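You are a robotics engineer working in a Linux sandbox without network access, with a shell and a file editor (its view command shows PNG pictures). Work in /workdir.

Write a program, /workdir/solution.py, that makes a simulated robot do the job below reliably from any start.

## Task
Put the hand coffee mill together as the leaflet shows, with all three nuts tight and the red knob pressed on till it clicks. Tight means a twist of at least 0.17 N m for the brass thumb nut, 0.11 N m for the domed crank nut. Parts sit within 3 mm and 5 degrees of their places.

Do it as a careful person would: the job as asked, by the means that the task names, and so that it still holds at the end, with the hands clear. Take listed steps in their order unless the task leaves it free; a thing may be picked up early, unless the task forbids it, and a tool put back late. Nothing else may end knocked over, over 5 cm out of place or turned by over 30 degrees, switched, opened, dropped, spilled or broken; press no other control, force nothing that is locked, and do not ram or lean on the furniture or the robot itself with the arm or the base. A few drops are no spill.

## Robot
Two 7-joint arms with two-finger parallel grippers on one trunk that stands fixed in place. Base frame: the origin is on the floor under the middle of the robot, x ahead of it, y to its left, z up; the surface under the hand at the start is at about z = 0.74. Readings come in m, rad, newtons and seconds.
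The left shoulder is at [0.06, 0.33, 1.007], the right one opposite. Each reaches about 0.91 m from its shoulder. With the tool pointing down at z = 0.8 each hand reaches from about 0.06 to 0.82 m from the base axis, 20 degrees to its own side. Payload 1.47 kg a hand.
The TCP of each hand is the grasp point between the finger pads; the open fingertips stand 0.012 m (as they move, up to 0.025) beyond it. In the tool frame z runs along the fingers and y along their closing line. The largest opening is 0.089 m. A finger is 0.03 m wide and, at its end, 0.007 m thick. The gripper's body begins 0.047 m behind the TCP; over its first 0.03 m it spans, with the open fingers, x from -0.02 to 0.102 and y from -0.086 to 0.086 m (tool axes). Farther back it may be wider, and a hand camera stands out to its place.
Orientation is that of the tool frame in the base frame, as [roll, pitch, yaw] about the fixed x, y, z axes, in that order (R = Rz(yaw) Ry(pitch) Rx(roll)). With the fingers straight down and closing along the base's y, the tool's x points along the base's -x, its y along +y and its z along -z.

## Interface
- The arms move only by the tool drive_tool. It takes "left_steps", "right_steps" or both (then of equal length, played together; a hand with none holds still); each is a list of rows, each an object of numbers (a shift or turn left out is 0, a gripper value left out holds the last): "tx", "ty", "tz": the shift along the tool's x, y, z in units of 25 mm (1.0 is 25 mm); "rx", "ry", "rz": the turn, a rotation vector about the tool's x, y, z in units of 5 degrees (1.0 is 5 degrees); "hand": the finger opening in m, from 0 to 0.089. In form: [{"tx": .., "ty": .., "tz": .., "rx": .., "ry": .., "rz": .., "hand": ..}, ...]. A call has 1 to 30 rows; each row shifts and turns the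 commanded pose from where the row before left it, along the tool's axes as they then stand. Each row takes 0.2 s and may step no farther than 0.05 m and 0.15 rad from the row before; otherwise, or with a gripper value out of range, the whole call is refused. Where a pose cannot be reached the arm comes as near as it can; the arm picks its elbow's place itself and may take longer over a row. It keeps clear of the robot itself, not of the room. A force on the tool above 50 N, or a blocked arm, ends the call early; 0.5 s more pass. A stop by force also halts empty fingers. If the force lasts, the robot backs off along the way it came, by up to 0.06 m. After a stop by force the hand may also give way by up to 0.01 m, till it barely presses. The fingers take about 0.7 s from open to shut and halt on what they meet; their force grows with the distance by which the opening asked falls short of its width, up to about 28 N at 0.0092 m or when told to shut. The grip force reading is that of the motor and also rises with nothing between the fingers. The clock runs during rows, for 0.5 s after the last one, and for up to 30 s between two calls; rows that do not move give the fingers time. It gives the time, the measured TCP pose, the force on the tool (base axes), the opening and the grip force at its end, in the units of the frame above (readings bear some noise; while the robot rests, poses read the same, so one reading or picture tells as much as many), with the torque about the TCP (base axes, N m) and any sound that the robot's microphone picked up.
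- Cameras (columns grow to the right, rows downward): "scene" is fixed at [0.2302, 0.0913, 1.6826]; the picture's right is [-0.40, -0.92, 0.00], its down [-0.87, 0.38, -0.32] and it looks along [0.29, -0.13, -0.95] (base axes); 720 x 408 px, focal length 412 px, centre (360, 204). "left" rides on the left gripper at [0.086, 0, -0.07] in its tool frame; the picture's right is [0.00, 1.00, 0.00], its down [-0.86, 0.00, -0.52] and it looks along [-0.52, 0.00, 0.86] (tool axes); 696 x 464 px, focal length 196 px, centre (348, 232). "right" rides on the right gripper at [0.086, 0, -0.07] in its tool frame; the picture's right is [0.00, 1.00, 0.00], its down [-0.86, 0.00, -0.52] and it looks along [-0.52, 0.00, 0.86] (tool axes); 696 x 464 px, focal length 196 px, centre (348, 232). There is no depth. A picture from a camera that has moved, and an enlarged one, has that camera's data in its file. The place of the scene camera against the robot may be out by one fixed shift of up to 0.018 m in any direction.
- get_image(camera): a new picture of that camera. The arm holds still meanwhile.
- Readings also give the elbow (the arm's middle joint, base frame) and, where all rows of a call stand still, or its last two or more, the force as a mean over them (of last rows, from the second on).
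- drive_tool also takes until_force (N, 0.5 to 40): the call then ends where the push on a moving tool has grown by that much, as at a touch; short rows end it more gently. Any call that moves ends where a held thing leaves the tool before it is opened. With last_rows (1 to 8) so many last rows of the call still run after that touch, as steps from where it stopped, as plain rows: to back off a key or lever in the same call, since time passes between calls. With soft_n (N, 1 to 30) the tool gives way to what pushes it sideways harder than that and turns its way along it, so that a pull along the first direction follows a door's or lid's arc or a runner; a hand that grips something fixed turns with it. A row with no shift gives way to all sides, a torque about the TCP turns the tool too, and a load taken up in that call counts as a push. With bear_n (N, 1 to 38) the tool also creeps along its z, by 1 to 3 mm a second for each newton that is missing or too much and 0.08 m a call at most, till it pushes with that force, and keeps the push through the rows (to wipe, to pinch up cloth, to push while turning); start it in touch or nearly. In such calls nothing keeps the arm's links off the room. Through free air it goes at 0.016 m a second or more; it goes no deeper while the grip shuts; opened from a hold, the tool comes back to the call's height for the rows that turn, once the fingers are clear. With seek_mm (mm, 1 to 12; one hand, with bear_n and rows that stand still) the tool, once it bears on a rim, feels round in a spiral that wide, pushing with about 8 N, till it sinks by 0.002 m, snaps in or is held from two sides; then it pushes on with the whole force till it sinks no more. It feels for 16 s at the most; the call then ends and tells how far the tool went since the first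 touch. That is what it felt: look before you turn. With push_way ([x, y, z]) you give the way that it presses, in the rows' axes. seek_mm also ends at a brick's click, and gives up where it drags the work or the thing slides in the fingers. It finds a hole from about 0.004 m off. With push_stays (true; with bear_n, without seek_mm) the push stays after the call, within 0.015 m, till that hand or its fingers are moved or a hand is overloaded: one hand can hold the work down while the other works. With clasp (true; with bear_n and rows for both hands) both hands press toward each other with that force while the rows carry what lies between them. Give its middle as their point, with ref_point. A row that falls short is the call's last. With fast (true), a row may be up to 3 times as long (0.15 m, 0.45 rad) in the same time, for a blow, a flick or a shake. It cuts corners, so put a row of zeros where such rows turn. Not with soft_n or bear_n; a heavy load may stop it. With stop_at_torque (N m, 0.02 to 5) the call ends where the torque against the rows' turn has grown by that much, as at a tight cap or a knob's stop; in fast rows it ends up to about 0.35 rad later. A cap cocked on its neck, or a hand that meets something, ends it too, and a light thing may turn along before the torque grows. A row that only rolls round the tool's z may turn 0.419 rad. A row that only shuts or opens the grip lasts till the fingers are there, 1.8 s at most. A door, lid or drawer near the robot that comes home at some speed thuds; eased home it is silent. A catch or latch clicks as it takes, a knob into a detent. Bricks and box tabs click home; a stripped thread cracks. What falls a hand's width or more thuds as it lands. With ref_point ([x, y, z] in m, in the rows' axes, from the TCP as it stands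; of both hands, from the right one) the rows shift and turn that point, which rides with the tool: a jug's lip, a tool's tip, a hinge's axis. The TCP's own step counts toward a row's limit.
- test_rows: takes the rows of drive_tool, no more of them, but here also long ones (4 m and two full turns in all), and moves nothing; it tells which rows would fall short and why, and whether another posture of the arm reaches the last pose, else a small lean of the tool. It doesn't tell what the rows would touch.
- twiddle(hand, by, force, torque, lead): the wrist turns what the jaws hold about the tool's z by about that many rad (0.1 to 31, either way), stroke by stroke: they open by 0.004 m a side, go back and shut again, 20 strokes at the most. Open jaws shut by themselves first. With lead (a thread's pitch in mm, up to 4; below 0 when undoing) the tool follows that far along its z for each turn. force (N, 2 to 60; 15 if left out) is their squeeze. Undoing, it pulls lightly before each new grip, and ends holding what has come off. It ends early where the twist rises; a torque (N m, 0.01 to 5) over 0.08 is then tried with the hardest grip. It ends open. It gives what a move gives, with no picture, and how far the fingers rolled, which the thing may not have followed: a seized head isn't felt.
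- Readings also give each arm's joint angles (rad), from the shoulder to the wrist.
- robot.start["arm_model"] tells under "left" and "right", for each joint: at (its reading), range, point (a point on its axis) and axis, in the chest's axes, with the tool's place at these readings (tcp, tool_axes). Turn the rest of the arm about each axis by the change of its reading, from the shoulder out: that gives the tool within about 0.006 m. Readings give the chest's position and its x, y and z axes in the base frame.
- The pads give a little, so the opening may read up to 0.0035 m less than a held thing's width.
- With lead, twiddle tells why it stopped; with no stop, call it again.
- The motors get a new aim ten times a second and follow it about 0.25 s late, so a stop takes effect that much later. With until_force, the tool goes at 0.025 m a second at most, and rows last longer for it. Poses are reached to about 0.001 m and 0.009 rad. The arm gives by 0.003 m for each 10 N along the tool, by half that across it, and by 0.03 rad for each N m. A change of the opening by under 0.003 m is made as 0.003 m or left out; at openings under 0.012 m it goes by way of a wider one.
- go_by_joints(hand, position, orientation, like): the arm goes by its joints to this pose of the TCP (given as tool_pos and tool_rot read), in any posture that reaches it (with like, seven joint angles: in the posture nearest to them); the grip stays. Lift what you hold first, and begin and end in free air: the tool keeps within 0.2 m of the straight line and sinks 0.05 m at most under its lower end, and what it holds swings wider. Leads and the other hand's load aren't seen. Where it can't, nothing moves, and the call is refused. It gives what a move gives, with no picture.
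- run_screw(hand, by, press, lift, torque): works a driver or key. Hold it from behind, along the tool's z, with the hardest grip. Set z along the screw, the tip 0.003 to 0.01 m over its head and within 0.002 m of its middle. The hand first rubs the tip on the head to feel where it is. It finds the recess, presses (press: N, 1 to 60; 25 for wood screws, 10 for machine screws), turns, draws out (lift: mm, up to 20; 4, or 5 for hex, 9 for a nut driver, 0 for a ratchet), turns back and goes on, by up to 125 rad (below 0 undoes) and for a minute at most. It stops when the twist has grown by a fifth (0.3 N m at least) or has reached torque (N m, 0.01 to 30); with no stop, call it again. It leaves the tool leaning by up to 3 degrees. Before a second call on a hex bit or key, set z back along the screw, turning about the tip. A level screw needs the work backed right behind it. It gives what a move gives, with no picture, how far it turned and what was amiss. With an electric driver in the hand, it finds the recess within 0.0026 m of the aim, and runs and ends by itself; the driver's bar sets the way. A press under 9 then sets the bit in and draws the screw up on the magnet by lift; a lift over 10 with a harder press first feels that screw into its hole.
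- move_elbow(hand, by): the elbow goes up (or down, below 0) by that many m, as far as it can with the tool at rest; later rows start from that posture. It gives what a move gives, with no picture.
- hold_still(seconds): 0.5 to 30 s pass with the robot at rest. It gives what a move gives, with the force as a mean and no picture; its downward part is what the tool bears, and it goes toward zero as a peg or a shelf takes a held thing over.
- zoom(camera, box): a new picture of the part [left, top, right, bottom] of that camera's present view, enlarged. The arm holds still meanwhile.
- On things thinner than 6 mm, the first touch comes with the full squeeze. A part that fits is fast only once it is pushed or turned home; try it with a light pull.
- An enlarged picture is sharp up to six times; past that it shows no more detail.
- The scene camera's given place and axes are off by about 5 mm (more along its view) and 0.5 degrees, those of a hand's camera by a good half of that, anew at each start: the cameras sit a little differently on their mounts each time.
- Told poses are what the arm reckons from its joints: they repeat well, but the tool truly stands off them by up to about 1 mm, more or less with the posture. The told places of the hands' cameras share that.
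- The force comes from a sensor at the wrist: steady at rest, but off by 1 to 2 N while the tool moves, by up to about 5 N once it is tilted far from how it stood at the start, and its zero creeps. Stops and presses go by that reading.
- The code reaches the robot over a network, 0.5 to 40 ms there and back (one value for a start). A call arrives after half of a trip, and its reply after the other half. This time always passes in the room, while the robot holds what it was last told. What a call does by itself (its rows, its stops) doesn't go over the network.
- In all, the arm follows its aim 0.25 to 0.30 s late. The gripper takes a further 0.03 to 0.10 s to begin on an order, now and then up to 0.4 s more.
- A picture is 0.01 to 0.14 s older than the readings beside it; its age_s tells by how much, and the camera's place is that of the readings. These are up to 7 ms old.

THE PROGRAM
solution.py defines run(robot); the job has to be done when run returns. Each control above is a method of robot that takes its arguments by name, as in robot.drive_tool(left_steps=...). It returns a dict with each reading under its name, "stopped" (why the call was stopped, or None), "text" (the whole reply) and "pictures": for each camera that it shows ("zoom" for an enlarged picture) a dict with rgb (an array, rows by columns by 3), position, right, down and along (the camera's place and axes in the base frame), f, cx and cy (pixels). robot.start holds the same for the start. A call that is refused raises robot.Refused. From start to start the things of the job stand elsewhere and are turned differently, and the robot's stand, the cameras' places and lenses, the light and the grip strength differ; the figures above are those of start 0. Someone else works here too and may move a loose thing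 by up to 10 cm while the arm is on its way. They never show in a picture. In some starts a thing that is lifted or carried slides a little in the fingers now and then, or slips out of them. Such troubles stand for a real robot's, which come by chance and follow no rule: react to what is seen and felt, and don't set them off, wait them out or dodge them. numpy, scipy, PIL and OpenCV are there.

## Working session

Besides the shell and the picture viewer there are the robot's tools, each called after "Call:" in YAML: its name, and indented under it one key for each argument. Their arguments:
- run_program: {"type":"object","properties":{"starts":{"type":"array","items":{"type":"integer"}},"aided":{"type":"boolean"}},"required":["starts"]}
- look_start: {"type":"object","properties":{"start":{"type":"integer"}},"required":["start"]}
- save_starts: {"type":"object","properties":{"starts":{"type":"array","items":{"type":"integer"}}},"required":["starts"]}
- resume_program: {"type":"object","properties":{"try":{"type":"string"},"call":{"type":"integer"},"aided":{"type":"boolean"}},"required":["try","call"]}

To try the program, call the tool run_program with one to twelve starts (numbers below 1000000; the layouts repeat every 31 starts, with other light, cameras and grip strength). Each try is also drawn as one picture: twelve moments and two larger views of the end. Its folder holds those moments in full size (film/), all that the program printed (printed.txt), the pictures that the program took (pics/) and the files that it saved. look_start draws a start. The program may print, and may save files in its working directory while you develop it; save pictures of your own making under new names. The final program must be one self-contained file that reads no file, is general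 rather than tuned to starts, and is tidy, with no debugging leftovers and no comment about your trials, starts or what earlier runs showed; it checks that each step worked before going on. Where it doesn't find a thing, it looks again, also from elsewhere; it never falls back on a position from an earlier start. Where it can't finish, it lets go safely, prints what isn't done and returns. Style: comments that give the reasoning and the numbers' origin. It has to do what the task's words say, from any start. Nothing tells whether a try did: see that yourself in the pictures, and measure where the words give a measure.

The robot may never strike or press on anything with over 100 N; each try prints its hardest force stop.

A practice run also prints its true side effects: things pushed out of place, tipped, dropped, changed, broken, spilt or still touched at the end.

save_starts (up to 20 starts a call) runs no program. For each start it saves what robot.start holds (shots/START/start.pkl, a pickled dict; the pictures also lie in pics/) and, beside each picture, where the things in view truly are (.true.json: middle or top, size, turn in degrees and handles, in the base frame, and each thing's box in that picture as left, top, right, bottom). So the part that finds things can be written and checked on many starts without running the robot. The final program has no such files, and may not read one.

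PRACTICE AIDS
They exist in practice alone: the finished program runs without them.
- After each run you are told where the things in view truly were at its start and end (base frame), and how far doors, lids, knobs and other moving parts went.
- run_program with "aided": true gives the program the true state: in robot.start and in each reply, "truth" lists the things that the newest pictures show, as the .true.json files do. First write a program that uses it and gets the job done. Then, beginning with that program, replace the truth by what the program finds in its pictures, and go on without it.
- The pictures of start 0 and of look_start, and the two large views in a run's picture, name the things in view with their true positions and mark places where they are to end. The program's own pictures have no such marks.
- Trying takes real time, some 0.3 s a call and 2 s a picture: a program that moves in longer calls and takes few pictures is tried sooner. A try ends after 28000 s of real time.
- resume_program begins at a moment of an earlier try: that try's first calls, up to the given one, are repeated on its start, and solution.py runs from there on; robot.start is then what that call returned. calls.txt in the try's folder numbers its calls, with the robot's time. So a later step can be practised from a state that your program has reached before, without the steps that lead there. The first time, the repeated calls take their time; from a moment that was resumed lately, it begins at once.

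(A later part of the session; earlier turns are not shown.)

```bash
cd /workdir; cat dev/p5_find.py dev/p6_hands.py
```

```text
# ---------------------------------------------------------------- finding things on the bench

SURE = 0.3                         # share of a shape's edges that must show; bare bench gives half of that


class Chart:
    """A picture taken from above, laid flat at any height, in which shapes are sought by their edges."""

    def __init__(self, view, around=None):
        self.view, self.fields = view, {}
        h, w = view.rgb.shape[:2]
        rays = np.c_[(np.array([[0, 0], [w, 0], [0, h], [w, h]]) - view.centre) / view.f, np.ones(4)] @ view.eye.R.T
        corners = view.eye.p + rays * (BENCH - view.eye.p[2]) / np.minimum(rays[:, 2:], -0.5)
        if around is not None:
            corners = around + [[-150], [150]]
        self.low, self.high = corners.min(0)[:2], corners.max(0)[:2]

    def field(self, z, pitch):
        """The edge field of the level plane at height z: columns along x, rows along y."""
        if (z, pitch) not in self.fields:
            view = self.view
            lens = np.array([[view.f, 0, view.centre[0]], [0, view.f, view.centre[1]], [0, 0, 1]])
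            warp = lens @ view.eye.R.T @ np.array([[pitch, 0, 0], [0, pitch, 0], [*self.low, z] - view.eye.p]).T
            flat = cv2.warpPerspective(view.log, warp, ((self.high - self.low) / pitch).astype(int),
                                       flags=cv2.INTER_LINEAR | cv2.WARP_INVERSE_MAP, borderMode=cv2.BORDER_REPLICATE)
            self.fields[z, pitch] = edge_field(flat, 0.7, 0.05)
        return self.fields[z, pitch]

    def matches(self, kind, stance, turns):
        """Scores and poses, best first, where the kind's edges match; `stance` is turned by up to `turns`."""
        points, tangents = visible_edges(kind.shape, stance.inward(stance.outward(kind.middle) + 400 * UP))
        points, tangents = stance.outward(points), tangents @ stance.R.T
        keep = np.flatnonzero(np.abs(tangents[:, 2]) < 0.7)
        keep = keep[::len(keep) // 80 + 1]
        points, slopes = points[keep], np.arctan2(tangents[keep, 1], tangents[keep, 0])
        pitch = 2.0 if kind.radius > 45 else 1.1
        radius = np.hypot(*points[:, :2].T).max() / pitch
        rim = int(radius) + 2
        w, h = ((self.high - self.low) / pitch).astype(int) - 2 * rim
        best, best_yaw = np.zeros((2, h, w), np.float32)
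        for yaw in np.arange(-turns, turns + 1e-6, 1.6 / radius):       # the outermost edge moves by 1.6 cells a step
            cells = np.round((points @ yawed(yaw).T)[:, :2] / pitch).astype(int) + rim
            score = np.zeros_like(best)
            for (i, j), z, angle in zip(cells, points[:, 2], 2 * (slopes + yaw) + np.pi):
                for channel, weight in zip(self.field(3 * round(z / 3), pitch), (np.cos(angle), np.sin(angle))):
                    cv2.scaleAdd(channel[j:j + h, i:i + w], weight / len(points), score, score)
            best_yaw[score > best] = yaw
            best = np.maximum(best, score)
        peaks = np.argwhere((best == cv2.dilate(best, np.ones((7, 7)))) & (best > 0.2))
        for j, i in sorted(peaks, key=lambda peak: -best[tuple(peak)]):
            yield best[j, i], Pose([*(self.low + (np.array([i, j]) + rim) * pitch), 0], yawed(best_yaw[j, i])) @ stance

    def sightings(self, kind, stance, free):
        """Score (0 to 1), kind and pose for the likeliest places of a kind, among those that `free` allows.

        A place counts by its edge match, by its colour, and by how much of the shape fits there.
        """
        turns = np.pi / kind.folds if kind.folds <= 2 else np.pi * (abs(stance.R[2, 2]) < 0.7)
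        found = []
        for match, pose in self.matches(kind, stance, turns):
            middle = pose.outward(kind.middle)
            colour = likeness(self.view, kind, pose) if free(middle) else 0
            if colour > 0.3:
                tries = [pose, pose.turned(np.pi * UP, middle)] if turns > 3 else [pose]     # the ends may be swapped
                pose, support = max((fit([self.view], kind.shape, pose, [3, 3, 0, 0, 0, 0.1 * (turns > 0)], first=2.5,
                                         pivot=kind.middle) for pose in tries), key=lambda result: result[1])
                found.append((colour * np.sqrt(match * support), kind, pose))
            if len(found) == 5 or found and match < 0.7 * found[0][0]:
                break
        return found


def likeness(view, kind, pose):
    """How well the colour at this pose suits the kind, from 0 to 1. Shadows make brightness a weak sign."""
    points = pose.outward(kind.flesh)
    seen = view.shows(points)
    if seen.mean() < 0.6:
        return 0.0
    return np.exp(-np.square((view.tint(points[seen]) - view.wood - kind.tint) / [0.25, 0.3, 1.1]).sum())


def assign(sightings, kinds):
    """The poses of the wanted kinds (None where one is not seen), such that no place is used twice."""
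    places, table = [], []
    for score, kind, pose in sorted(sightings, key=lambda sighting: -sighting[0]):
        middle = pose.outward(kind.middle)[:2]
        k = next((k for k, place in enumerate(places) if np.linalg.norm(place - middle) < 15), len(places))
        if k == len(places):
            places.append(middle)
            table.append({})
        table[k][kind] = max(table[k].get(kind, (0, None)), (score, pose), key=lambda entry: entry[0])
    scores = np.array([[row.get(kind, (0,))[0] for row in table] for kind in kinds]).reshape(len(kinds), -1)
    poses = [None] * len(kinds)
    for i, k in zip(*linear_sum_assignment(-scores)):
        if scores[i, k] > 0.28:
            poses[i] = table[k][kinds[i]][1]
        log("found", kinds[i].name, table[k].get(kinds[i], (0, Pose([0, 0, 0])))[1].p, np.sort(scores[i])[::-1][:3], scores[i, k])  # DEV
    return poses


def identify(views, kind, point, guess):
    """The pose of a fallen part near `point`, from a picture from above and others from the sides, and its support.

    Each stance is laid on the first picture, slid along that line of sight to suit the others, and fitted
    to all. The pose wins that has the most agreeing edges beyond those that agree by chance.
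    """
    top, tries = views[0], []
    if np.linalg.norm(guess.outward(kind.middle) - point) < 12:
        tries.append((fit(views, kind.shape, guess, [1, 1, 3, 0.03, 0.03, 0.1], pivot=kind.middle, first=2.5)[0], 0.04))
    for stance in kind.stances:
        yaws = np.arange(0, 2 * np.pi / (kind.folds if abs(stance.R[2, 2]) > 0.999 else 1), max(3 / kind.radius, 0.06))
        height = stance.outward(kind.middle)[2]
        on_bench, starts = point[2] < height + 18, []
        poses = [Pose([*point[:2], height if on_bench else point[2]], yawed(yaw) @ stance.R) @ Pose(-kind.middle) for yaw in yaws]
        for _, pose in slide_search(top, kind.shape, poses, np.eye(3)[:2], 16)[:-1]:
            if len(starts) < 3 and all(np.trace(pose.R @ other.R.T) < 2.7 for other in starts):      # 30 degrees apart
                starts.append(pose)
        for pose in starts:
            if on_bench:           # lying flat on the bench is likelier than leaning on something
                tries.append((fit(views, kind.shape, pose, [3, 3, 0, 0, 0, 0.15], pivot=kind.middle, first=2.5)[0], 0.04))
            shifts = np.arange(-30, 30, 0.5)[:, None] * unit(top.eye.p - pose.outward(kind.middle))
            sides = [(view, *edges_in(view, kind.shape, pose)) for view in views[1:]]
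            pose += shifts[np.argmax(sum(len(p) * matcher(view, pose, 1.5)(p, t, shifts) for view, p, t in sides if len(p)))]
            for first in (0.9, 0.55):
                pose, _ = fit(views, kind.shape, pose, [3, 3, 3, 0.2, 0.2, 0.2], pivot=kind.middle, first=first * kind.radius ** 0.5)
            tries.append((pose, 0))
    results = []
    for pose, bonus in tries:      # the cameras disagree a little, so each picture gets its own small shift
        counts = np.array([len(edges_in(view, kind.shape, pose)[0]) for view in views])
        supports = np.array([fit([view], kind.shape, pose, [0.5, 0.5, 0.5, 0, 0, 0], first=0.8)[1] for view in views])
        results.append(((supports - SURE + bonus) @ counts, pose, supports @ counts / max(counts.sum(), 200)))
    log("identify", *["%.0f:%.0f/%.2f" % (np.degrees(p.tilt), w, s) for w, p, s in sorted(results, key=lambda r: -r[0])[:4]])  # DEV
    _, pose, support = max(results, key=lambda result: result[0])
    if pose.tilt < 0.05:
        pose = Pose(pose.outward(kind.middle), yawed(pose.yaw)) @ Pose(-kind.middle)
    height = pose.outward(kind.skin)[:, 2].min() - BENCH
    return pose - height * (height < 4) * UP, support


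# ---------------------------------------------------------------- moving about and handling parts

HOVER = 60.0                       # the hand looks at a part from this far above its grip
LEANS = deg([30, 42, 18, 52, 6, 60])       # at 30 degrees the camera looks straight down
# Against a lying part's own axis. With the first ones the hand is about level once the part stands.
LEANS_LYING = deg([80, 90, 70, 100, 110, -60, 130, -90, 60, 45, -45, -30, 150, 165, 180, -150, -135, -120])


def level_frame(across):
    """Level axes square to and along `across`, and up."""
    across = unit(across * [1, 1, 0])
    return np.array([np.cross(across, UP), across, UP]).T


class Hands:
    """Both arms and what is known of the bench. One arm works while the other is parked or helps."""

    def __init__(self, robot):
        self.robot = robot
        self.arms = [Arm(robot, side, robot.start) for side in ("left", "right")]
        self.mill = self.room = None       # the mill's frame now, and as it was first seen
        self.parts, self.busy, self.helper = [], None, None

    def other(self, arm):
        return self.arms[arm is self.arms[0]]

    def solids(self, arm, *but):
        """All that is in this arm's way, the other arm included."""
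        other = self.other(arm)
        if other is self.helper:
            solids = [solid.at(other.tool) for solid in hand_solids(other.width)]
            solids += [Solid(p - LINK, p + LINK, rounded=True) for p in link_points(other, other.q[None])[0, 10::2]]
        else:
            solids = [Solid((-100, -150, 980), (440, 150, 1680), frame=Pose([0, 410 * other.sign, 0]))]
        return solids + self.things(*but)

    def things(self, *but):
        """All that stands on the bench."""
        if self.mill is None:
            return []
        solids = [solid.at(self.room) for solid in FITTINGS] + [solid.at(self.mill) for solid in MILL_HULL]
        return solids + [solid for part in self.parts if part not in but for solid in part.solids()]

    def park(self, arm):
        self.busy = arm
        self.travel(arm, Pose([310, 400 * arm.sign, 1070], attitude(0, deg(15))))
        self.busy = None

    def travel(self, arm, goal, near=None):
        """Swings the arm to the goal, by way of higher poses where the direct way is not free."""
        if self.busy not in (None, arm):
            self.park(self.busy)
        self.busy = arm
        q, merit = arm.solve([goal], [near]) if near is not None else (None, [0])
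        if merit[0] == 0:
            q, merit = arm.postures([goal])
        if merit[0] == 0:
            raise Trouble(f"the {arm.side} arm cannot reach {goal.p.round()}")
        solids = self.solids(arm, arm.load) + [Solid((0, -900, 0), (1200, 900, BENCH))]
        load = arm.held.outward(arm.load.kind.skin) if arm.load else None

        def retreats(pose, q):
            back = UP + 0.3 * unit((arm.points[0] - pose.p) * [1, 1, 0])
            poses = [pose + rise * back for rise in (50, 110, 180, 260)]
            angles, merits = arm.solve(poses, [q] * len(poses))
            return [(pose, q)] + [(a, b) for a, b, merit in zip(poses, angles, merits) if merit > 0]

        def free(a, b, margin):
            room = clearance(arm, np.linspace(a, b, int(np.abs(a - b).max() / 0.04) + 2), arm.width, solids, load)
            return room.min() > min(margin, room[0] - 1, room[-1] - 1)

        out, home = retreats(arm.tool, arm.q), retreats(goal, q[0])
        middle = Pose([450, 150 * arm.sign, 1060], attitude(0, deg(30)))
        pairs = sorted(np.ndindex(len(out), len(home)), key=sum)
        for margin, detour in product((15, 3), ([], [(middle, arm.postures([middle])[0][0])])):
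            for i, j in pairs:
                way = [out[i]] * (i > 0) + detour + [home[j]] * (j > 0) + [home[0]]
                postures = [arm.q] + [angles for _, angles in way]
                if all(free(a, b, margin) for a, b in zip(postures, postures[1:])):
                    for pose, angles in way:
                        arm.swing(pose, angles)
                    return
        raise Trouble(f"the {arm.side} arm has no free way to {goal.p.round()}")

    def best(self, poses, width, way, *but, arms=None, extra=0, least=1.0):
        """The arm, pose and joint angles that suit best among the poses; the arm at work is preferred."""
        options = []
        for arm in arms or self.arms:
            cost, q = rate(arm, poses, width, self.solids(arm, *but), way, least)
            k = (cost + extra).argmin()
            options.append((cost[k] + 3 * (arm is not self.busy), arm, poses[k], q[k]))
        cost, *choice = min(options, key=lambda option: option[0])
        if np.isinf(cost):
            raise Trouble(f"no hand has room at {poses[0].p.round()}")
        return choice

    def plan(self, part, goals, way):
        """The best way to take the part to one of the goals: arm, hold, the part's pose, joint angles.

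        None if no hold serves both for picking it up and for putting it there.
        """
        kind, starts, best, least = part.kind, part.kind.alike(part.pose), None, np.inf
        for rank, lean in enumerate(LEANS_LYING if part.lying else LEANS):
            holds = [hold for hold in part.holds(lean)             # the camera has to stay above the fingertips
                     if min(((pose @ hold).R @ CAMERA.p)[2] for pose in (part.pose, goals[0])) > 15]
            for arm in self.arms if holds else ():
                solids = self.solids(arm, part)
                up, q = rate(arm, [pose @ hold for hold in holds for pose in starts], kind.opening, solids, HOVER * UP)
                up, q = up.reshape(len(holds), -1), q.reshape(len(holds), -1, 7)
                for i in np.flatnonzero(np.isfinite(up).any(1)):
                    down = rate(arm, [goal @ holds[i] for goal in goals], kind.opening, solids, way)[0]
                    cost = up[i].min() + down.min() + 0.7 * rank
                    if cost < least:
                        best, least = (arm, holds[i], starts[up[i].argmin()], q[i, up[i].argmin()]), cost
            if least < 7 + 3 * rank:
                break
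        log("plan", kind.name, round(least, 1), best and (best[0].side, round(np.degrees(np.arccos(-best[1].R[2, 2]))), round(np.degrees((best[2] @ best[1]).yaw))))  # DEV
        return best

    def examine(self, arm, part, pose, reaches, swap):
        """A close look at where the part should be: the picture, the pose that fits best, and its support."""
        kind, middle = part.kind, pose.outward(part.kind.middle)
        view, long = arm.look(middle, kind.radius + 15), kind.folds == 1 or abs(pose.R[2, 2]) < 0.98
        widths = [9, 9, 0, 0, 0, 0.2 * (long or kind.folds == 2)]
        fits = [fit([view], kind.shape, start, widths, search=reach, pivot=kind.middle)
                for start in [pose, pose.turned(np.pi * UP, middle)][:1 + (long and swap)] for reach in reaches]
        # A farther place, or swapped ends, are believed only if they explain the picture clearly better.
        found, support = max(fits, key=lambda result: result[1] + 0.07 * (result is fits[0]))
        log("look", kind.name, found.p, found.p - pose.p, round(np.degrees(spin_of(found.R @ pose.R.T)[2]), 1), "sup %.2f colour %.2f" % (support, likeness(view, kind, found)), np.array([s for _, s in fits])); show("look", view, (kind.shape, found))  # DEV
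        return view, found, support

    def pick(self, part, arm, hold, planned, q):
        """Looks at the part from close by, takes it and lifts it."""
        kind = part.kind
        self.travel(arm, planned @ hold + HOVER * UP, q)
        arm.grip(kind.opening)
        view, pose, support = self.examine(arm, part, planned, (5, 11, 25), swap=True)
        part.lost = support < SURE + 0.05 or likeness(view, kind, pose) < 0.1
        if part.lost:
            raise Trouble(f"the {kind.name} is not where it was")
        if kind is thumb_nut and not part.lying and fit([view], DOMED_NUT, pose, [2, 2, 0, 0, 0, 0], search=2)[1] > support + 0.05:
            twin = next(other for other in self.parts if other.kind is domed_nut)
            part.pose, part.lost, twin.pose, twin.lost = twin.pose, twin.lost, pose, False      # from afar the two look alike
            raise Trouble("this is the domed nut, not a thumb nut")
        part.pose = pose
        if np.abs(pose.outward(kind.skin) - planned.outward(kind.skin)).max() > 12:      # the hold has to be planned anew
            raise Trouble(f"the {kind.name} has moved")
        part.lost = True                   # until the fingers have it
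        arm.move(pose @ hold + (HOVER - 10) * UP)
        arm.move(pose @ hold, step=5, until_force=6)
        if arm.tool.p[2] > (pose @ hold).p[2] + 2:
            raise Trouble(f"the fingers met something above the {kind.name}")
        _, again, support = self.examine(arm, part, pose, (4, 10), swap=False)
        if support < 0.7 * SURE or np.linalg.norm(again.p - pose.p) > 5:      # the fingers hide some of it now
            raise Trouble(f"the {kind.name} is not between the fingers")
        arm.grip(0)
        if not -4.5 < arm.width - kind.width < 2.5:
            arm.grip(kind.opening)
            raise Trouble(f"the fingers did not close on the {kind.name}")
        part.lost, arm.load, arm.held = False, part, arm.tool.inverse() @ pose
        arm.held.p[1] -= arm.held.outward(np.array([*kind.spot, kind.floor + 6]))[1]      # the fingers centre it
        on_spindle = np.linalg.norm((pose.p - self.mill.p)[:2]) < 15
        arm.move(arm.aim + max(HOVER, on_spindle * (BENCH + SPINDLE_TIP + 10 - pose.p[2])) * UP, step=12)
        self.gauge(arm)
        return arm

    def gauge(self, arm):
        """Measures how the load sits in the fingers; between the pads it may have slid, tipped or rolled."""
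        kind, guess, frame = arm.load.kind, arm.tool @ arm.held, level_frame(arm.tool.R[:, 1])
        view = arm.look(guess.outward(kind.middle), kind.radius + 12)
        pivot, rolls = np.array([*kind.spot, kind.floor + 6]), (0, -0.04, 0.04, -0.08, 0.08)[:5 if kind.folds <= 2 else 1]
        tipped = [guess.turned(frame @ [0, tip, roll], guess.outward(pivot)) for tip in (0, -0.08, 0.08, -0.17, 0.17) for roll in rolls]
        slid = [pose for _, pose in slide_search(view, kind.shape, tipped, frame.T[[0, 2]], 8)[:3]]
        # Only a long part shows a slight tip; a short one that has not slid is taken to hang as it stood.
        tips = [0.035 if kind in (drawer, spindle) else 0] + [0.035] * len(slid)
        fits = [fit([view], kind.shape, pose, [2, 0.4, 1.2, 0, tip, 0.04 * (kind.folds <= 2)], frame=frame, pivot=pivot)
                for pose, tip in zip([guess] + slid, tips)]
        # A slide is believed only if it explains the picture clearly better.
        pose, support = max(fits, key=lambda result: result[1] + 0.1 * (result is fits[0]))
        log("gauge", kind.name, (pose.p - guess.p) @ frame, spin_of(pose.R @ guess.R.T) @ frame * 1000, "sup", np.array([s for _, s in fits]), "SLID" * (pose is not fits[0][0])); show("held", view, (kind.shape, pose))  # DEV
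        if support < SURE:
            raise Trouble(f"the {kind.name} sits badly in the fingers")
        arm.held = arm.tool.inverse() @ pose

    def choose(self, arm, goals, way):
        """The goal that suits best for the load as it is held, and the joint angles before it.

        The hold was planned with room to spare; by now it may take up a little of the hand's margins.
        """
        tools = [goal @ arm.held.inverse() for goal in goals]
        _, tool, q = self.best(tools, arm.load.kind.opening, way, arm.load, arms=[arm], least=-2)
        return tool @ arm.held, q

    def insert(self, arm, goal, way, slack=2.0):
        """Feels the load along `way` backward into the goal, till it is within `slack` of it.

        Where it catches on a rim, it is lifted off and tried a little to each side. Pushes stay
        light, since the mill slides on the bench at about 5 N.
        """
        tool, out, across = goal @ arm.held.inverse(), unit(way), np.linalg.svd(way[None])[2][1:]
        sides = [r * heading(a)[:2] @ across for r, n in ((0, 2), (0.9, 6), (1.9, 8)) for a in np.arange(n) * 2 * np.pi / n]
        least, k = np.inf, 0
        while k < len(sides):
            beside, height = tool + sides[k], (arm.aim.p - tool.p) @ out
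            if k:
                arm.drive([arm.aim + 5 * out, beside + (height + 5) * out, beside + (height + 2.5) * out])
                height += 2.5
            # The joints stop up to 1 mm short of their aim, and keep that lag while they go on the same way.
            lag = ((arm.aim @ arm.held).p - (arm.tool @ arm.held).p) @ across.T @ across
            arm.follow([beside + lag + h * out for h in np.arange(height - 0.5, -6, -2)], until_force=5 if k else 3)
            short = (arm.tool.p - tool.p) @ out
            log("insert", arm.load.kind.name, k, sides[k], "short %.1f" % short, arm.force - arm.idle_force, "lag", lag, "off", ((arm.tool @ arm.held).p - goal.p) @ across.T @ across)  # DEV
            if short < slack:
                return
            if short < least - 1.5:        # it has got further: feel on round this place
                tool, least, k = beside, short, 0
            k += 1
        arm.move(tool + way, step=4, until_force=8)
        raise Trouble(f"the {arm.load.kind.name} does not go in")

    def release(self, arm, away):
        part, arm.load = arm.load, None
        part.pose = arm.tool @ arm.held
        arm.grip(part.kind.opening)
        arm.move(arm.aim + away, step=15)

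    def stroke(self, part, seat):
        """The arm, hold, tool bearings (in turning order) and first joint angles for turning a nut."""
        kind, bearings, best, most = part.kind, deg(np.arange(160, -161, -8)), None, -np.inf
        for arm in [self.other(self.helper)] if self.helper else self.arms:
            for lean in deg([30, 20, 40, 50, 60]):
                hold = kind.hold(0, lean)
                cost, q = rate(arm, [Pose(seat, yawed(b)) @ hold for b in bearings], kind.opening,
                               self.solids(arm, part), 25 * UP)
                for first in range(len(bearings) - 3):
                    last = first
                    # A stroke ends where the posture would jump, and at 15 rows.
                    while last + 1 < len(bearings) and last < first + 15 and np.abs(q[last + 1] - q[last]).max() < 0.4:
                        last += 1
                        worst = cost[first:last + 1].max()
                        worth = np.sqrt(last - first) * 3 - worst + (arm is self.busy) - abs(lean - deg(30)) * 3
                        if last - first >= 3 and worth > most:
                            best, most = (arm, hold, bearings[first:last + 1], q[first]), worth
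        if best is None:
            raise Trouble(f"no arm has room to turn the {kind.name}")
        log("stroke", best[0].side, np.degrees(np.arccos(-best[1].R[2, 2])).round(), np.degrees(best[2][[0, -1]]), round(most, 1))  # DEV
        return best
```

```bash
cd /workdir; cat dev/p7_bench.py
```

```text
# ---------------------------------------------------------------- keeping track of the bench

SMALL_PARTS = [drawer, ring, hopper, thumb_nut, thumb_nut, bush, cover, collar, crank, domed_nut, knob]
WIDE = [174, 40, 522, 302]         # the part of a hand's picture that looks down and is not hidden by the hand
ALL_ROUND = deg(np.arange(0, 360, 45))
DRAWER_WAY = Solid((-195, -58, 10), (-HALF_BOX, 58, 60))      # room for drawer and fingers before the slot


class Bench(Hands):
    """Finds the mill and the parts, and fetches parts from among the others."""

    def part(self, kind, number=0):
        return [part for part in self.parts if part.kind is kind][number]

    def vantage(self, eye, arm=None, facing=0):
        """Brings a camera to `eye`, looking straight down, with the hand on the side away from `facing`.

        Gives its arm, or None if none gets there.
        """
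        bearings = deg([0, -15, 15, -30, 30, -50, 50])
        poses = [Pose(eye - R @ CAMERA.p, R) for R in (attitude(facing + b, deg(30)) for b in bearings)]
        try:
            arm, pose, q = self.best(poses, WIDE_OPEN, 0 * UP, arms=arm and [arm], extra=np.abs(bearings))
        except Trouble:
            return None
        self.travel(arm, pose, q)
        return arm

    def calibrate(self, arm):
        """Finds how the arm's camera sits, first by its own fingers and then by parallax on the mill."""
        best = 0
        for x, y in ((430, 60), (400, -20), (460, 140)):      # other places give other backgrounds
            self.travel(arm, Pose([x, y * arm.sign, 1000], attitude(0, deg(35))))
            views = []
            for width in (16, WIDE_OPEN):
                arm.grip(width)
                views.append(arm.picture([203, 230, 493, 423]))
            camera, support = camera_from_fingers(views)
            log("camera", arm.side, camera.p, spin_of(CAMERA.R.T @ camera.R) * 1000, "sup %.2f" % support)  # DEV
            if support > best:
                arm.camera, best = camera, support
            if best > 0.55:
                break
        if self.mill is None:
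            self.find_mill(arm)
        lid = np.mgrid[-55:56:6, -55:56:6, LID:LID + 1].reshape(3, -1).T
        tools, sights, tints = [], [], []
        for x, y, z in ((-90, -70, 300), (-50, 40, 165), (0, -40, 165), (0, 70, 300)):
            if self.vantage(self.mill.outward([x, y * arm.sign, LID + z]), arm):
                view = arm.look(self.mill.outward(LID * UP), 70)
                pose, support = fit([view], BOX, self.mill, [5, 5, 5, 0, 0, 0.03], search=9, pivot=LID * UP, first=2.5)
                log("parallax", pose.p, "sup %.2f" % support); show("par", view, (BOX, pose))  # DEV
                if support > SURE:
                    tools.append(view.tool)
                    sights.append(view.eye.inward(pose.outward(LID * UP)))
                    tints.append(view.tint(pose.outward(lid[np.hypot(lid[:, 0], lid[:, 1]) > 28])))
        if len(sights) < 3:
            self.mill = None
            raise Trouble("the mill was not seen well enough")
        arm.camera, error = camera_from_parallax(arm.camera, tools, sights)
        arm.wood = tints[0]
        log("camera", arm.camera.p, spin_of(CAMERA.R.T @ arm.camera.R) * 1000, "error %.2f" % error)  # DEV
        place = np.mean([(tool @ arm.camera).outward(sight) for tool, sight in zip(tools, sights)], 0)
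        self.mill = Pose([*place[:2], BENCH], self.mill.R)

    def stack(self):
        """The shape of the mill as far as it is put together, without what is hidden or free to turn."""
        fitted = [part for part in self.parts if part.seat]
        left_out = (ring, crank, knob) if any(part.kind is hopper for part in fitted) else ()
        return BOX + [Moved(piece, part.seat) for part in fitted if part.kind not in left_out for piece in part.kind.shape]

    def move_mill(self, pose):
        self.mill = pose
        for part in self.parts:
            if part.seat:
                part.pose = pose @ part.seat

    def settle(self, part, seat):
        """Notes that the part is fitted."""
        part.seat, part.pose, part.lost = seat, self.mill @ seat, False

    def fit_mill(self, view, pose):
        """The mill's pose near this one, and its support. Its round parts tell the place, but not the yaw."""
        shape = self.stack()
        slid = slide_search(view, shape, [pose], np.eye(3)[:2], 7)[0][1]
        return max((fit([view], shape, start, [3, 3, 0, 0, 0, 0.02], search=2)
                    for start in (slid, turn_search(view, shape, slid, deg(8)))), key=lambda result: result[1])

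    def find_mill(self, arm):
        """Looks for the mill from high above, across the bench."""
        kind = Kind("mill", self.stack(), WOOD, MILL_HULL, tilts=(0,))
        for x, y in ((560, -35), (560, -200), (560, 130), (400, -35), (680, -35)):
            if self.vantage([x, y, BENCH + 410], arm):
                view = arm.picture(WIDE)
                show("wide", view)  # DEV
                # The drawer's slot faces the robot, and the box looks alike from all four sides.
                for _, (match, pose) in zip(range(3), Chart(view).matches(kind, kind.stances[0], deg(35))):
                    close = arm.look(pose.outward(LID * UP), 80)
                    pose, support = self.fit_mill(close, pose)
                    log("mill?", pose.p, round(np.degrees(pose.yaw), 1), "match %.2f sup %.2f" % (match, support)); show("mill", close, (kind.shape, pose))  # DEV
                    if support > SURE + 0.05:
                        self.room = self.room or pose
                        return self.move_mill(pose)
        raise Trouble("the mill is not to be seen")

    def locate(self, view):
        """Measures the mill anew, as it slides a little whenever it is worked on."""
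        pose, support = self.fit_mill(view, self.mill)
        log("mill", pose.p, pose.p - self.mill.p, round(np.degrees(pose.yaw), 1), "sup %.2f" % support); show("mill", view, (self.stack(), pose))  # DEV
        if support < SURE:
            raise Trouble("the mill is not where it was")
        self.move_mill(pose)

    def over_mill(self, point):
        return np.abs(self.mill.inward(point)[:2]).max() < HALF_BOX + 20

    def vacancy(self, *but):
        """A test of whether a point is within this job's part of the bench, and not inside a known thing."""
        solids = self.things(*but)

        def vacant(point):
            x, y, _ = self.room.inward(point)
            return -480 < x < 260 and abs(y) < 440 and min(solid.distance(point) for solid in solids) > 5
        return vacant

    def survey(self):
        """Calibrates each arm and lets it look over its side of the bench."""
        self.busy, self.parts, sightings = self.busy or self.arms[0], [], []
        kinds = SMALL_PARTS + [rest]
        for arm in self.arms[::-1]:
            self.calibrate(arm)
            for x, y in ((-30, 220), (-290, 130)):
                if self.vantage(self.mill.outward([x, y * arm.sign, 340]), arm):
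                    chart = Chart(arm.picture(WIDE))
                    show("survey", chart.view)  # DEV
                    vacant = self.vacancy()
                    for kind in dict.fromkeys(kinds):
                        sightings += chart.sightings(kind, kind.stances[0], lambda p: vacant(np.r_[p[:2], BENCH + 5]))
        self.parts = [Part(kind, pose or self.mill, lost=not pose) for kind, pose in zip(kinds, assign(sightings, kinds))]
        # The spindle shows little from above; it stands in its rest, whose base is 12 mm thick.
        stand = self.parts[-1]
        self.parts.append(Part(spindle, stand.pose + 12 * UP, stand.lost))
        self.search_all()

    def inspect(self, part, point):
        """Looks at what lies round `point` from above and from two sides, and takes it for the part if that fits."""
        kind, views = part.kind, []
        near = [solid for other in self.loose() if np.linalg.norm(other.middle - point) < 130 for solid in other.solids()]
        near += [Moved(piece, self.mill) for piece in self.stack() if np.linalg.norm((self.mill.p - point)[:2]) < 170]
        # The sides away from the mill come first. The hand turns toward the point, or a finger would hide it.
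        sides = sorted(deg([0, 55, -55, 100, -100]), key=lambda facing: heading(facing) @ (point - self.mill.p))
        for offset, facing in [(0, 0)] + [(150, facing) for facing in sides]:
            eye = point - offset * heading(facing) + (200 + kind.radius) * UP
            arm = self.vantage(eye, facing=facing / 2) or self.vantage(eye + 80 * UP, facing=facing / 2)
            if arm:
                views.append(arm.look(point, kind.radius + 30))
                views[-1].screens = near
            if len(views) == 3:
                break
        if len(views) < 2:
            return False
        pose, support = identify(views, kind, point, part.pose)
        middle, colour = pose.outward(kind.middle), max(likeness(view, kind, pose) for view in views)
        log("inspect", kind.name, middle, "tilt %.0f sup %.2f colour %.2f" % (np.degrees(pose.tilt), support, colour)); [show("insp", view, (kind.shape, pose)) for view in views]  # DEV
        taken = any(np.linalg.norm(other.middle - middle) < 8 for other in self.parts if other.kind.tint == kind.tint and not other.lost)
        if support > SURE + 0.1 and colour > 0.3 and not taken:
            part.pose, part.lost = pose, False
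        return not part.lost

    def scan(self, part, place):
        """Scores and middles, best first, of what looks like the part in a wide picture above `place`."""
        kind, eye = part.kind, np.array([min(place[0], self.room.p[0] + 40), place[1], BENCH + 330])
        arm = self.vantage(eye) or self.vantage(eye + [-40, 0, 70])
        if arm is None:
            return []
        arm.grip(WIDE_OPEN)
        view, found = arm.picture(WIDE), []
        show("search", view)  # DEV
        bench, mill = Chart(view), Chart(view, self.mill.p)
        vacant = self.vacancy(*[self.part(rest)] * (kind is spindle))
        for stance in kind.stances:
            if not 0.1 < abs(stance.R[2, 2]) < 0.995:              # stances in between look enough like these
                found += bench.sightings(kind, stance, lambda p: vacant(p + 8 * UP))
                for height in (LID, 140, 170) if np.linalg.norm((eye - self.mill.p)[:2]) < 200 else ():
                    found += mill.sightings(kind, stance + height * UP, lambda p: self.over_mill(p) and vacant(p + 8 * UP))
        if kind is spindle:
            found += [(score, kind, pose + 12 * UP) for score, _, pose in bench.sightings(rest, rest.stances[0], vacant)]
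        return sorted(((score, pose.outward(kind.middle)) for score, _, pose in found), key=lambda entry: -entry[0])

    def leads(self, part):
        """Points where a lost part may be: round where it was last, then all over the bench, the faint ones last."""
        last, faint = part.middle, []
        if self.over_mill(last):
            yield last
        places = [self.room.outward([x, y, 0]) for x in (-300, -130, 40) for y in (-230, 0, 230)]
        for place in [last] + sorted(places, key=lambda place: np.linalg.norm(place - last)):
            found = self.scan(part, place)[:8]
            log("search", part.kind.name, *["%.2f %s" % (s, p.round()) for s, p in found[:4]])  # DEV
            yield from (point for k, (score, point) in enumerate(found[:4]) if score > (0.48 if k or faint else 0.3))
            if place is last:
                yield np.r_[last[:2], BENCH + part.kind.middle[2]]
            faint += found
        yield from (point for _, point in sorted(faint, key=lambda entry: -entry[0])[:16])

    def search(self, part):
        tried = []
        for point in self.leads(part):
            if all(np.linalg.norm(point - other) > 12 for other in tried):
                tried.append(point)
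                if self.inspect(part, point):
                    if part.kind is spindle and abs(part.pose.p[2] - BENCH - 12) < 6 and not part.lying:
                        self.part(rest).pose, self.part(rest).lost = part.pose - 12 * UP, False
                    return
        raise Trouble(f"the {part.kind.name} is not to be seen")

    def search_all(self):
        for part in self.parts:
            if part.lost and part.kind is not rest:
                self.search(part)

    def spots(self, part, yaws=ALL_ROUND, tilt=None):
        """Poses on clear places of the bench, with the part at one of these yaws and as it lies now, or at `tilt`."""
        kind, R = part.kind, yawed(-part.pose.yaw) @ part.pose.R
        if tilt is not None:
            R = spin(unit(np.cross(UP, R[:, 2])) * (tilt - part.pose.tilt)) @ R
        stance = kind.resting(R)
        grid = self.room.outward(np.mgrid[-380:-119:15, -240:241:15, 12:13].reshape(3, -1).T)
        room = np.min([solid.distance(grid) for solid in self.things(part) + [DRAWER_WAY.at(self.mill)]], 0)
        room -= np.linalg.norm(stance.outward(kind.skin)[:, :2], axis=1).max()
        worth, poses = np.minimum(room, 55) - 0.03 * np.linalg.norm(grid - [450, 0, BENCH], axis=1), []
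        for _ in range(3):
            k = worth.argmax()
            if room[k] > 12:
                poses += [Pose([*grid[k, :2], 0], yawed(yaw)) @ stance for yaw in yaws]
            worth[np.linalg.norm(grid - grid[k], axis=1) < 80] = -np.inf
        return poses

    def set_down(self, arm, goals):
        goal, q = self.choose(arm, goals, HOVER * UP)
        tool = goal @ arm.held.inverse()
        self.travel(arm, tool + HOVER * UP, q)
        arm.move(tool + 10 * UP, step=5, until_force=5)
        if not arm.stopped:
            arm.move(tool - 15 * UP, step=2, until_force=3)
        part = arm.load
        self.release(arm, HOVER * UP)
        part.pose = goal
        part.lost = goal.tilt > 0.1        # it may tip or roll

    def set_aside(self, part, yaws=ALL_ROUND):
        """Moves the part to a clear place, if the fingers can get at it."""
        goals = self.spots(part, yaws)
        plan = goals and self.plan(part, goals, HOVER * UP)
        if plan:
            self.set_down(self.pick(part, *plan), goals)
        return bool(plan)

    def topple(self, part):
        """Tips a flat part that stands on edge onto its underside, by a push at its top with the shut fingers."""
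        skin, way = part.pose.outward(part.kind.skin), unit(-part.pose.R[:, 2] * [1, 1, 0])
        top, depth = skin[skin[:, 2] > skin[:, 2].max() - 1].mean(0), part.kind.top * (part.kind is drawer) / 2
        start = top - (24 + depth) * way + (tip_reach(0) - 6) * UP
        poses = [Pose(start, attitude(np.arctan2(way[1], way[0]) + turn, 0)) for turn in deg([0, 90, 180, 270])]
        arm, pose, q = self.best(poses, 0, HOVER * UP)
        self.travel(arm, pose + HOVER * UP, q)
        arm.grip(0)
        part.lost = True
        arm.move(pose, step=5, until_force=4)
        arm.move(arm.aim + (20 + (top[2] - BENCH) / 2) * way, step=3, until_force=4)
        arm.move(arm.aim + HOVER * UP - 5 * way, step=10)

    def stand_up(self, part):
        """Tips a fallen part toward upright, as far as the hand can lean over the bench: by about 90 degrees.

        Let go at a small tilt, it drops onto its base; from upside down it first goes onto its side.
        """
        if part.kind in (drawer, crank, cover, collar) and abs(part.pose.R[2, 2]) < 0.3:
            self.topple(part)
            return True
        for tilt in deg([0, 15, 30, 90, 105]):
            if not 0.5 < part.pose.tilt - tilt < 1.7:
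                continue
            # On its side it may drop the last bit, so that the fingers need no room under it.
            goals = [goal + 10 * (tilt > 1) * UP for goal in self.spots(part, tilt=tilt)]
            plan = goals and self.plan(part, goals, HOVER * UP)
            if plan:
                self.set_down(self.pick(part, *plan), goals)
                part.lost = True
                return True
        return False

    def loose(self):
        return [part for part in self.parts if part.kind is not rest and not part.seat and not part.lost]

    def fetch(self, part, goals, way):
        """Picks the part up so that it can go to one of the goals, and gives the arm that has it.

        If no hold serves, the part is first stood up, or moved and turned; if it is hemmed in,
        a neighbour is moved. Only the knob's seat leaves room for a level hand.
        """
        for _ in range(8):
            self.search_all()
            plan = (part.kind is knob or not part.lying) and self.plan(part, goals, way)
            if plan:
                return self.pick(part, *plan)
            if part.lying and part.pose.tilt > 2 * (part.kind is knob) and self.stand_up(part):
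                continue
            if self.set_aside(part, ALL_ROUND if part.kind.folds > 2 or part.lying else goals[0].yaw + deg([0, -45, 45])):
                continue
            near = sorted((other for other in self.loose() if other is not part),
                          key=lambda other: np.linalg.norm(other.middle - part.middle))
            if not any(map(self.set_aside, near[:3])):
                break
        raise Trouble(f"the fingers cannot get at the {part.kind.name}")
```

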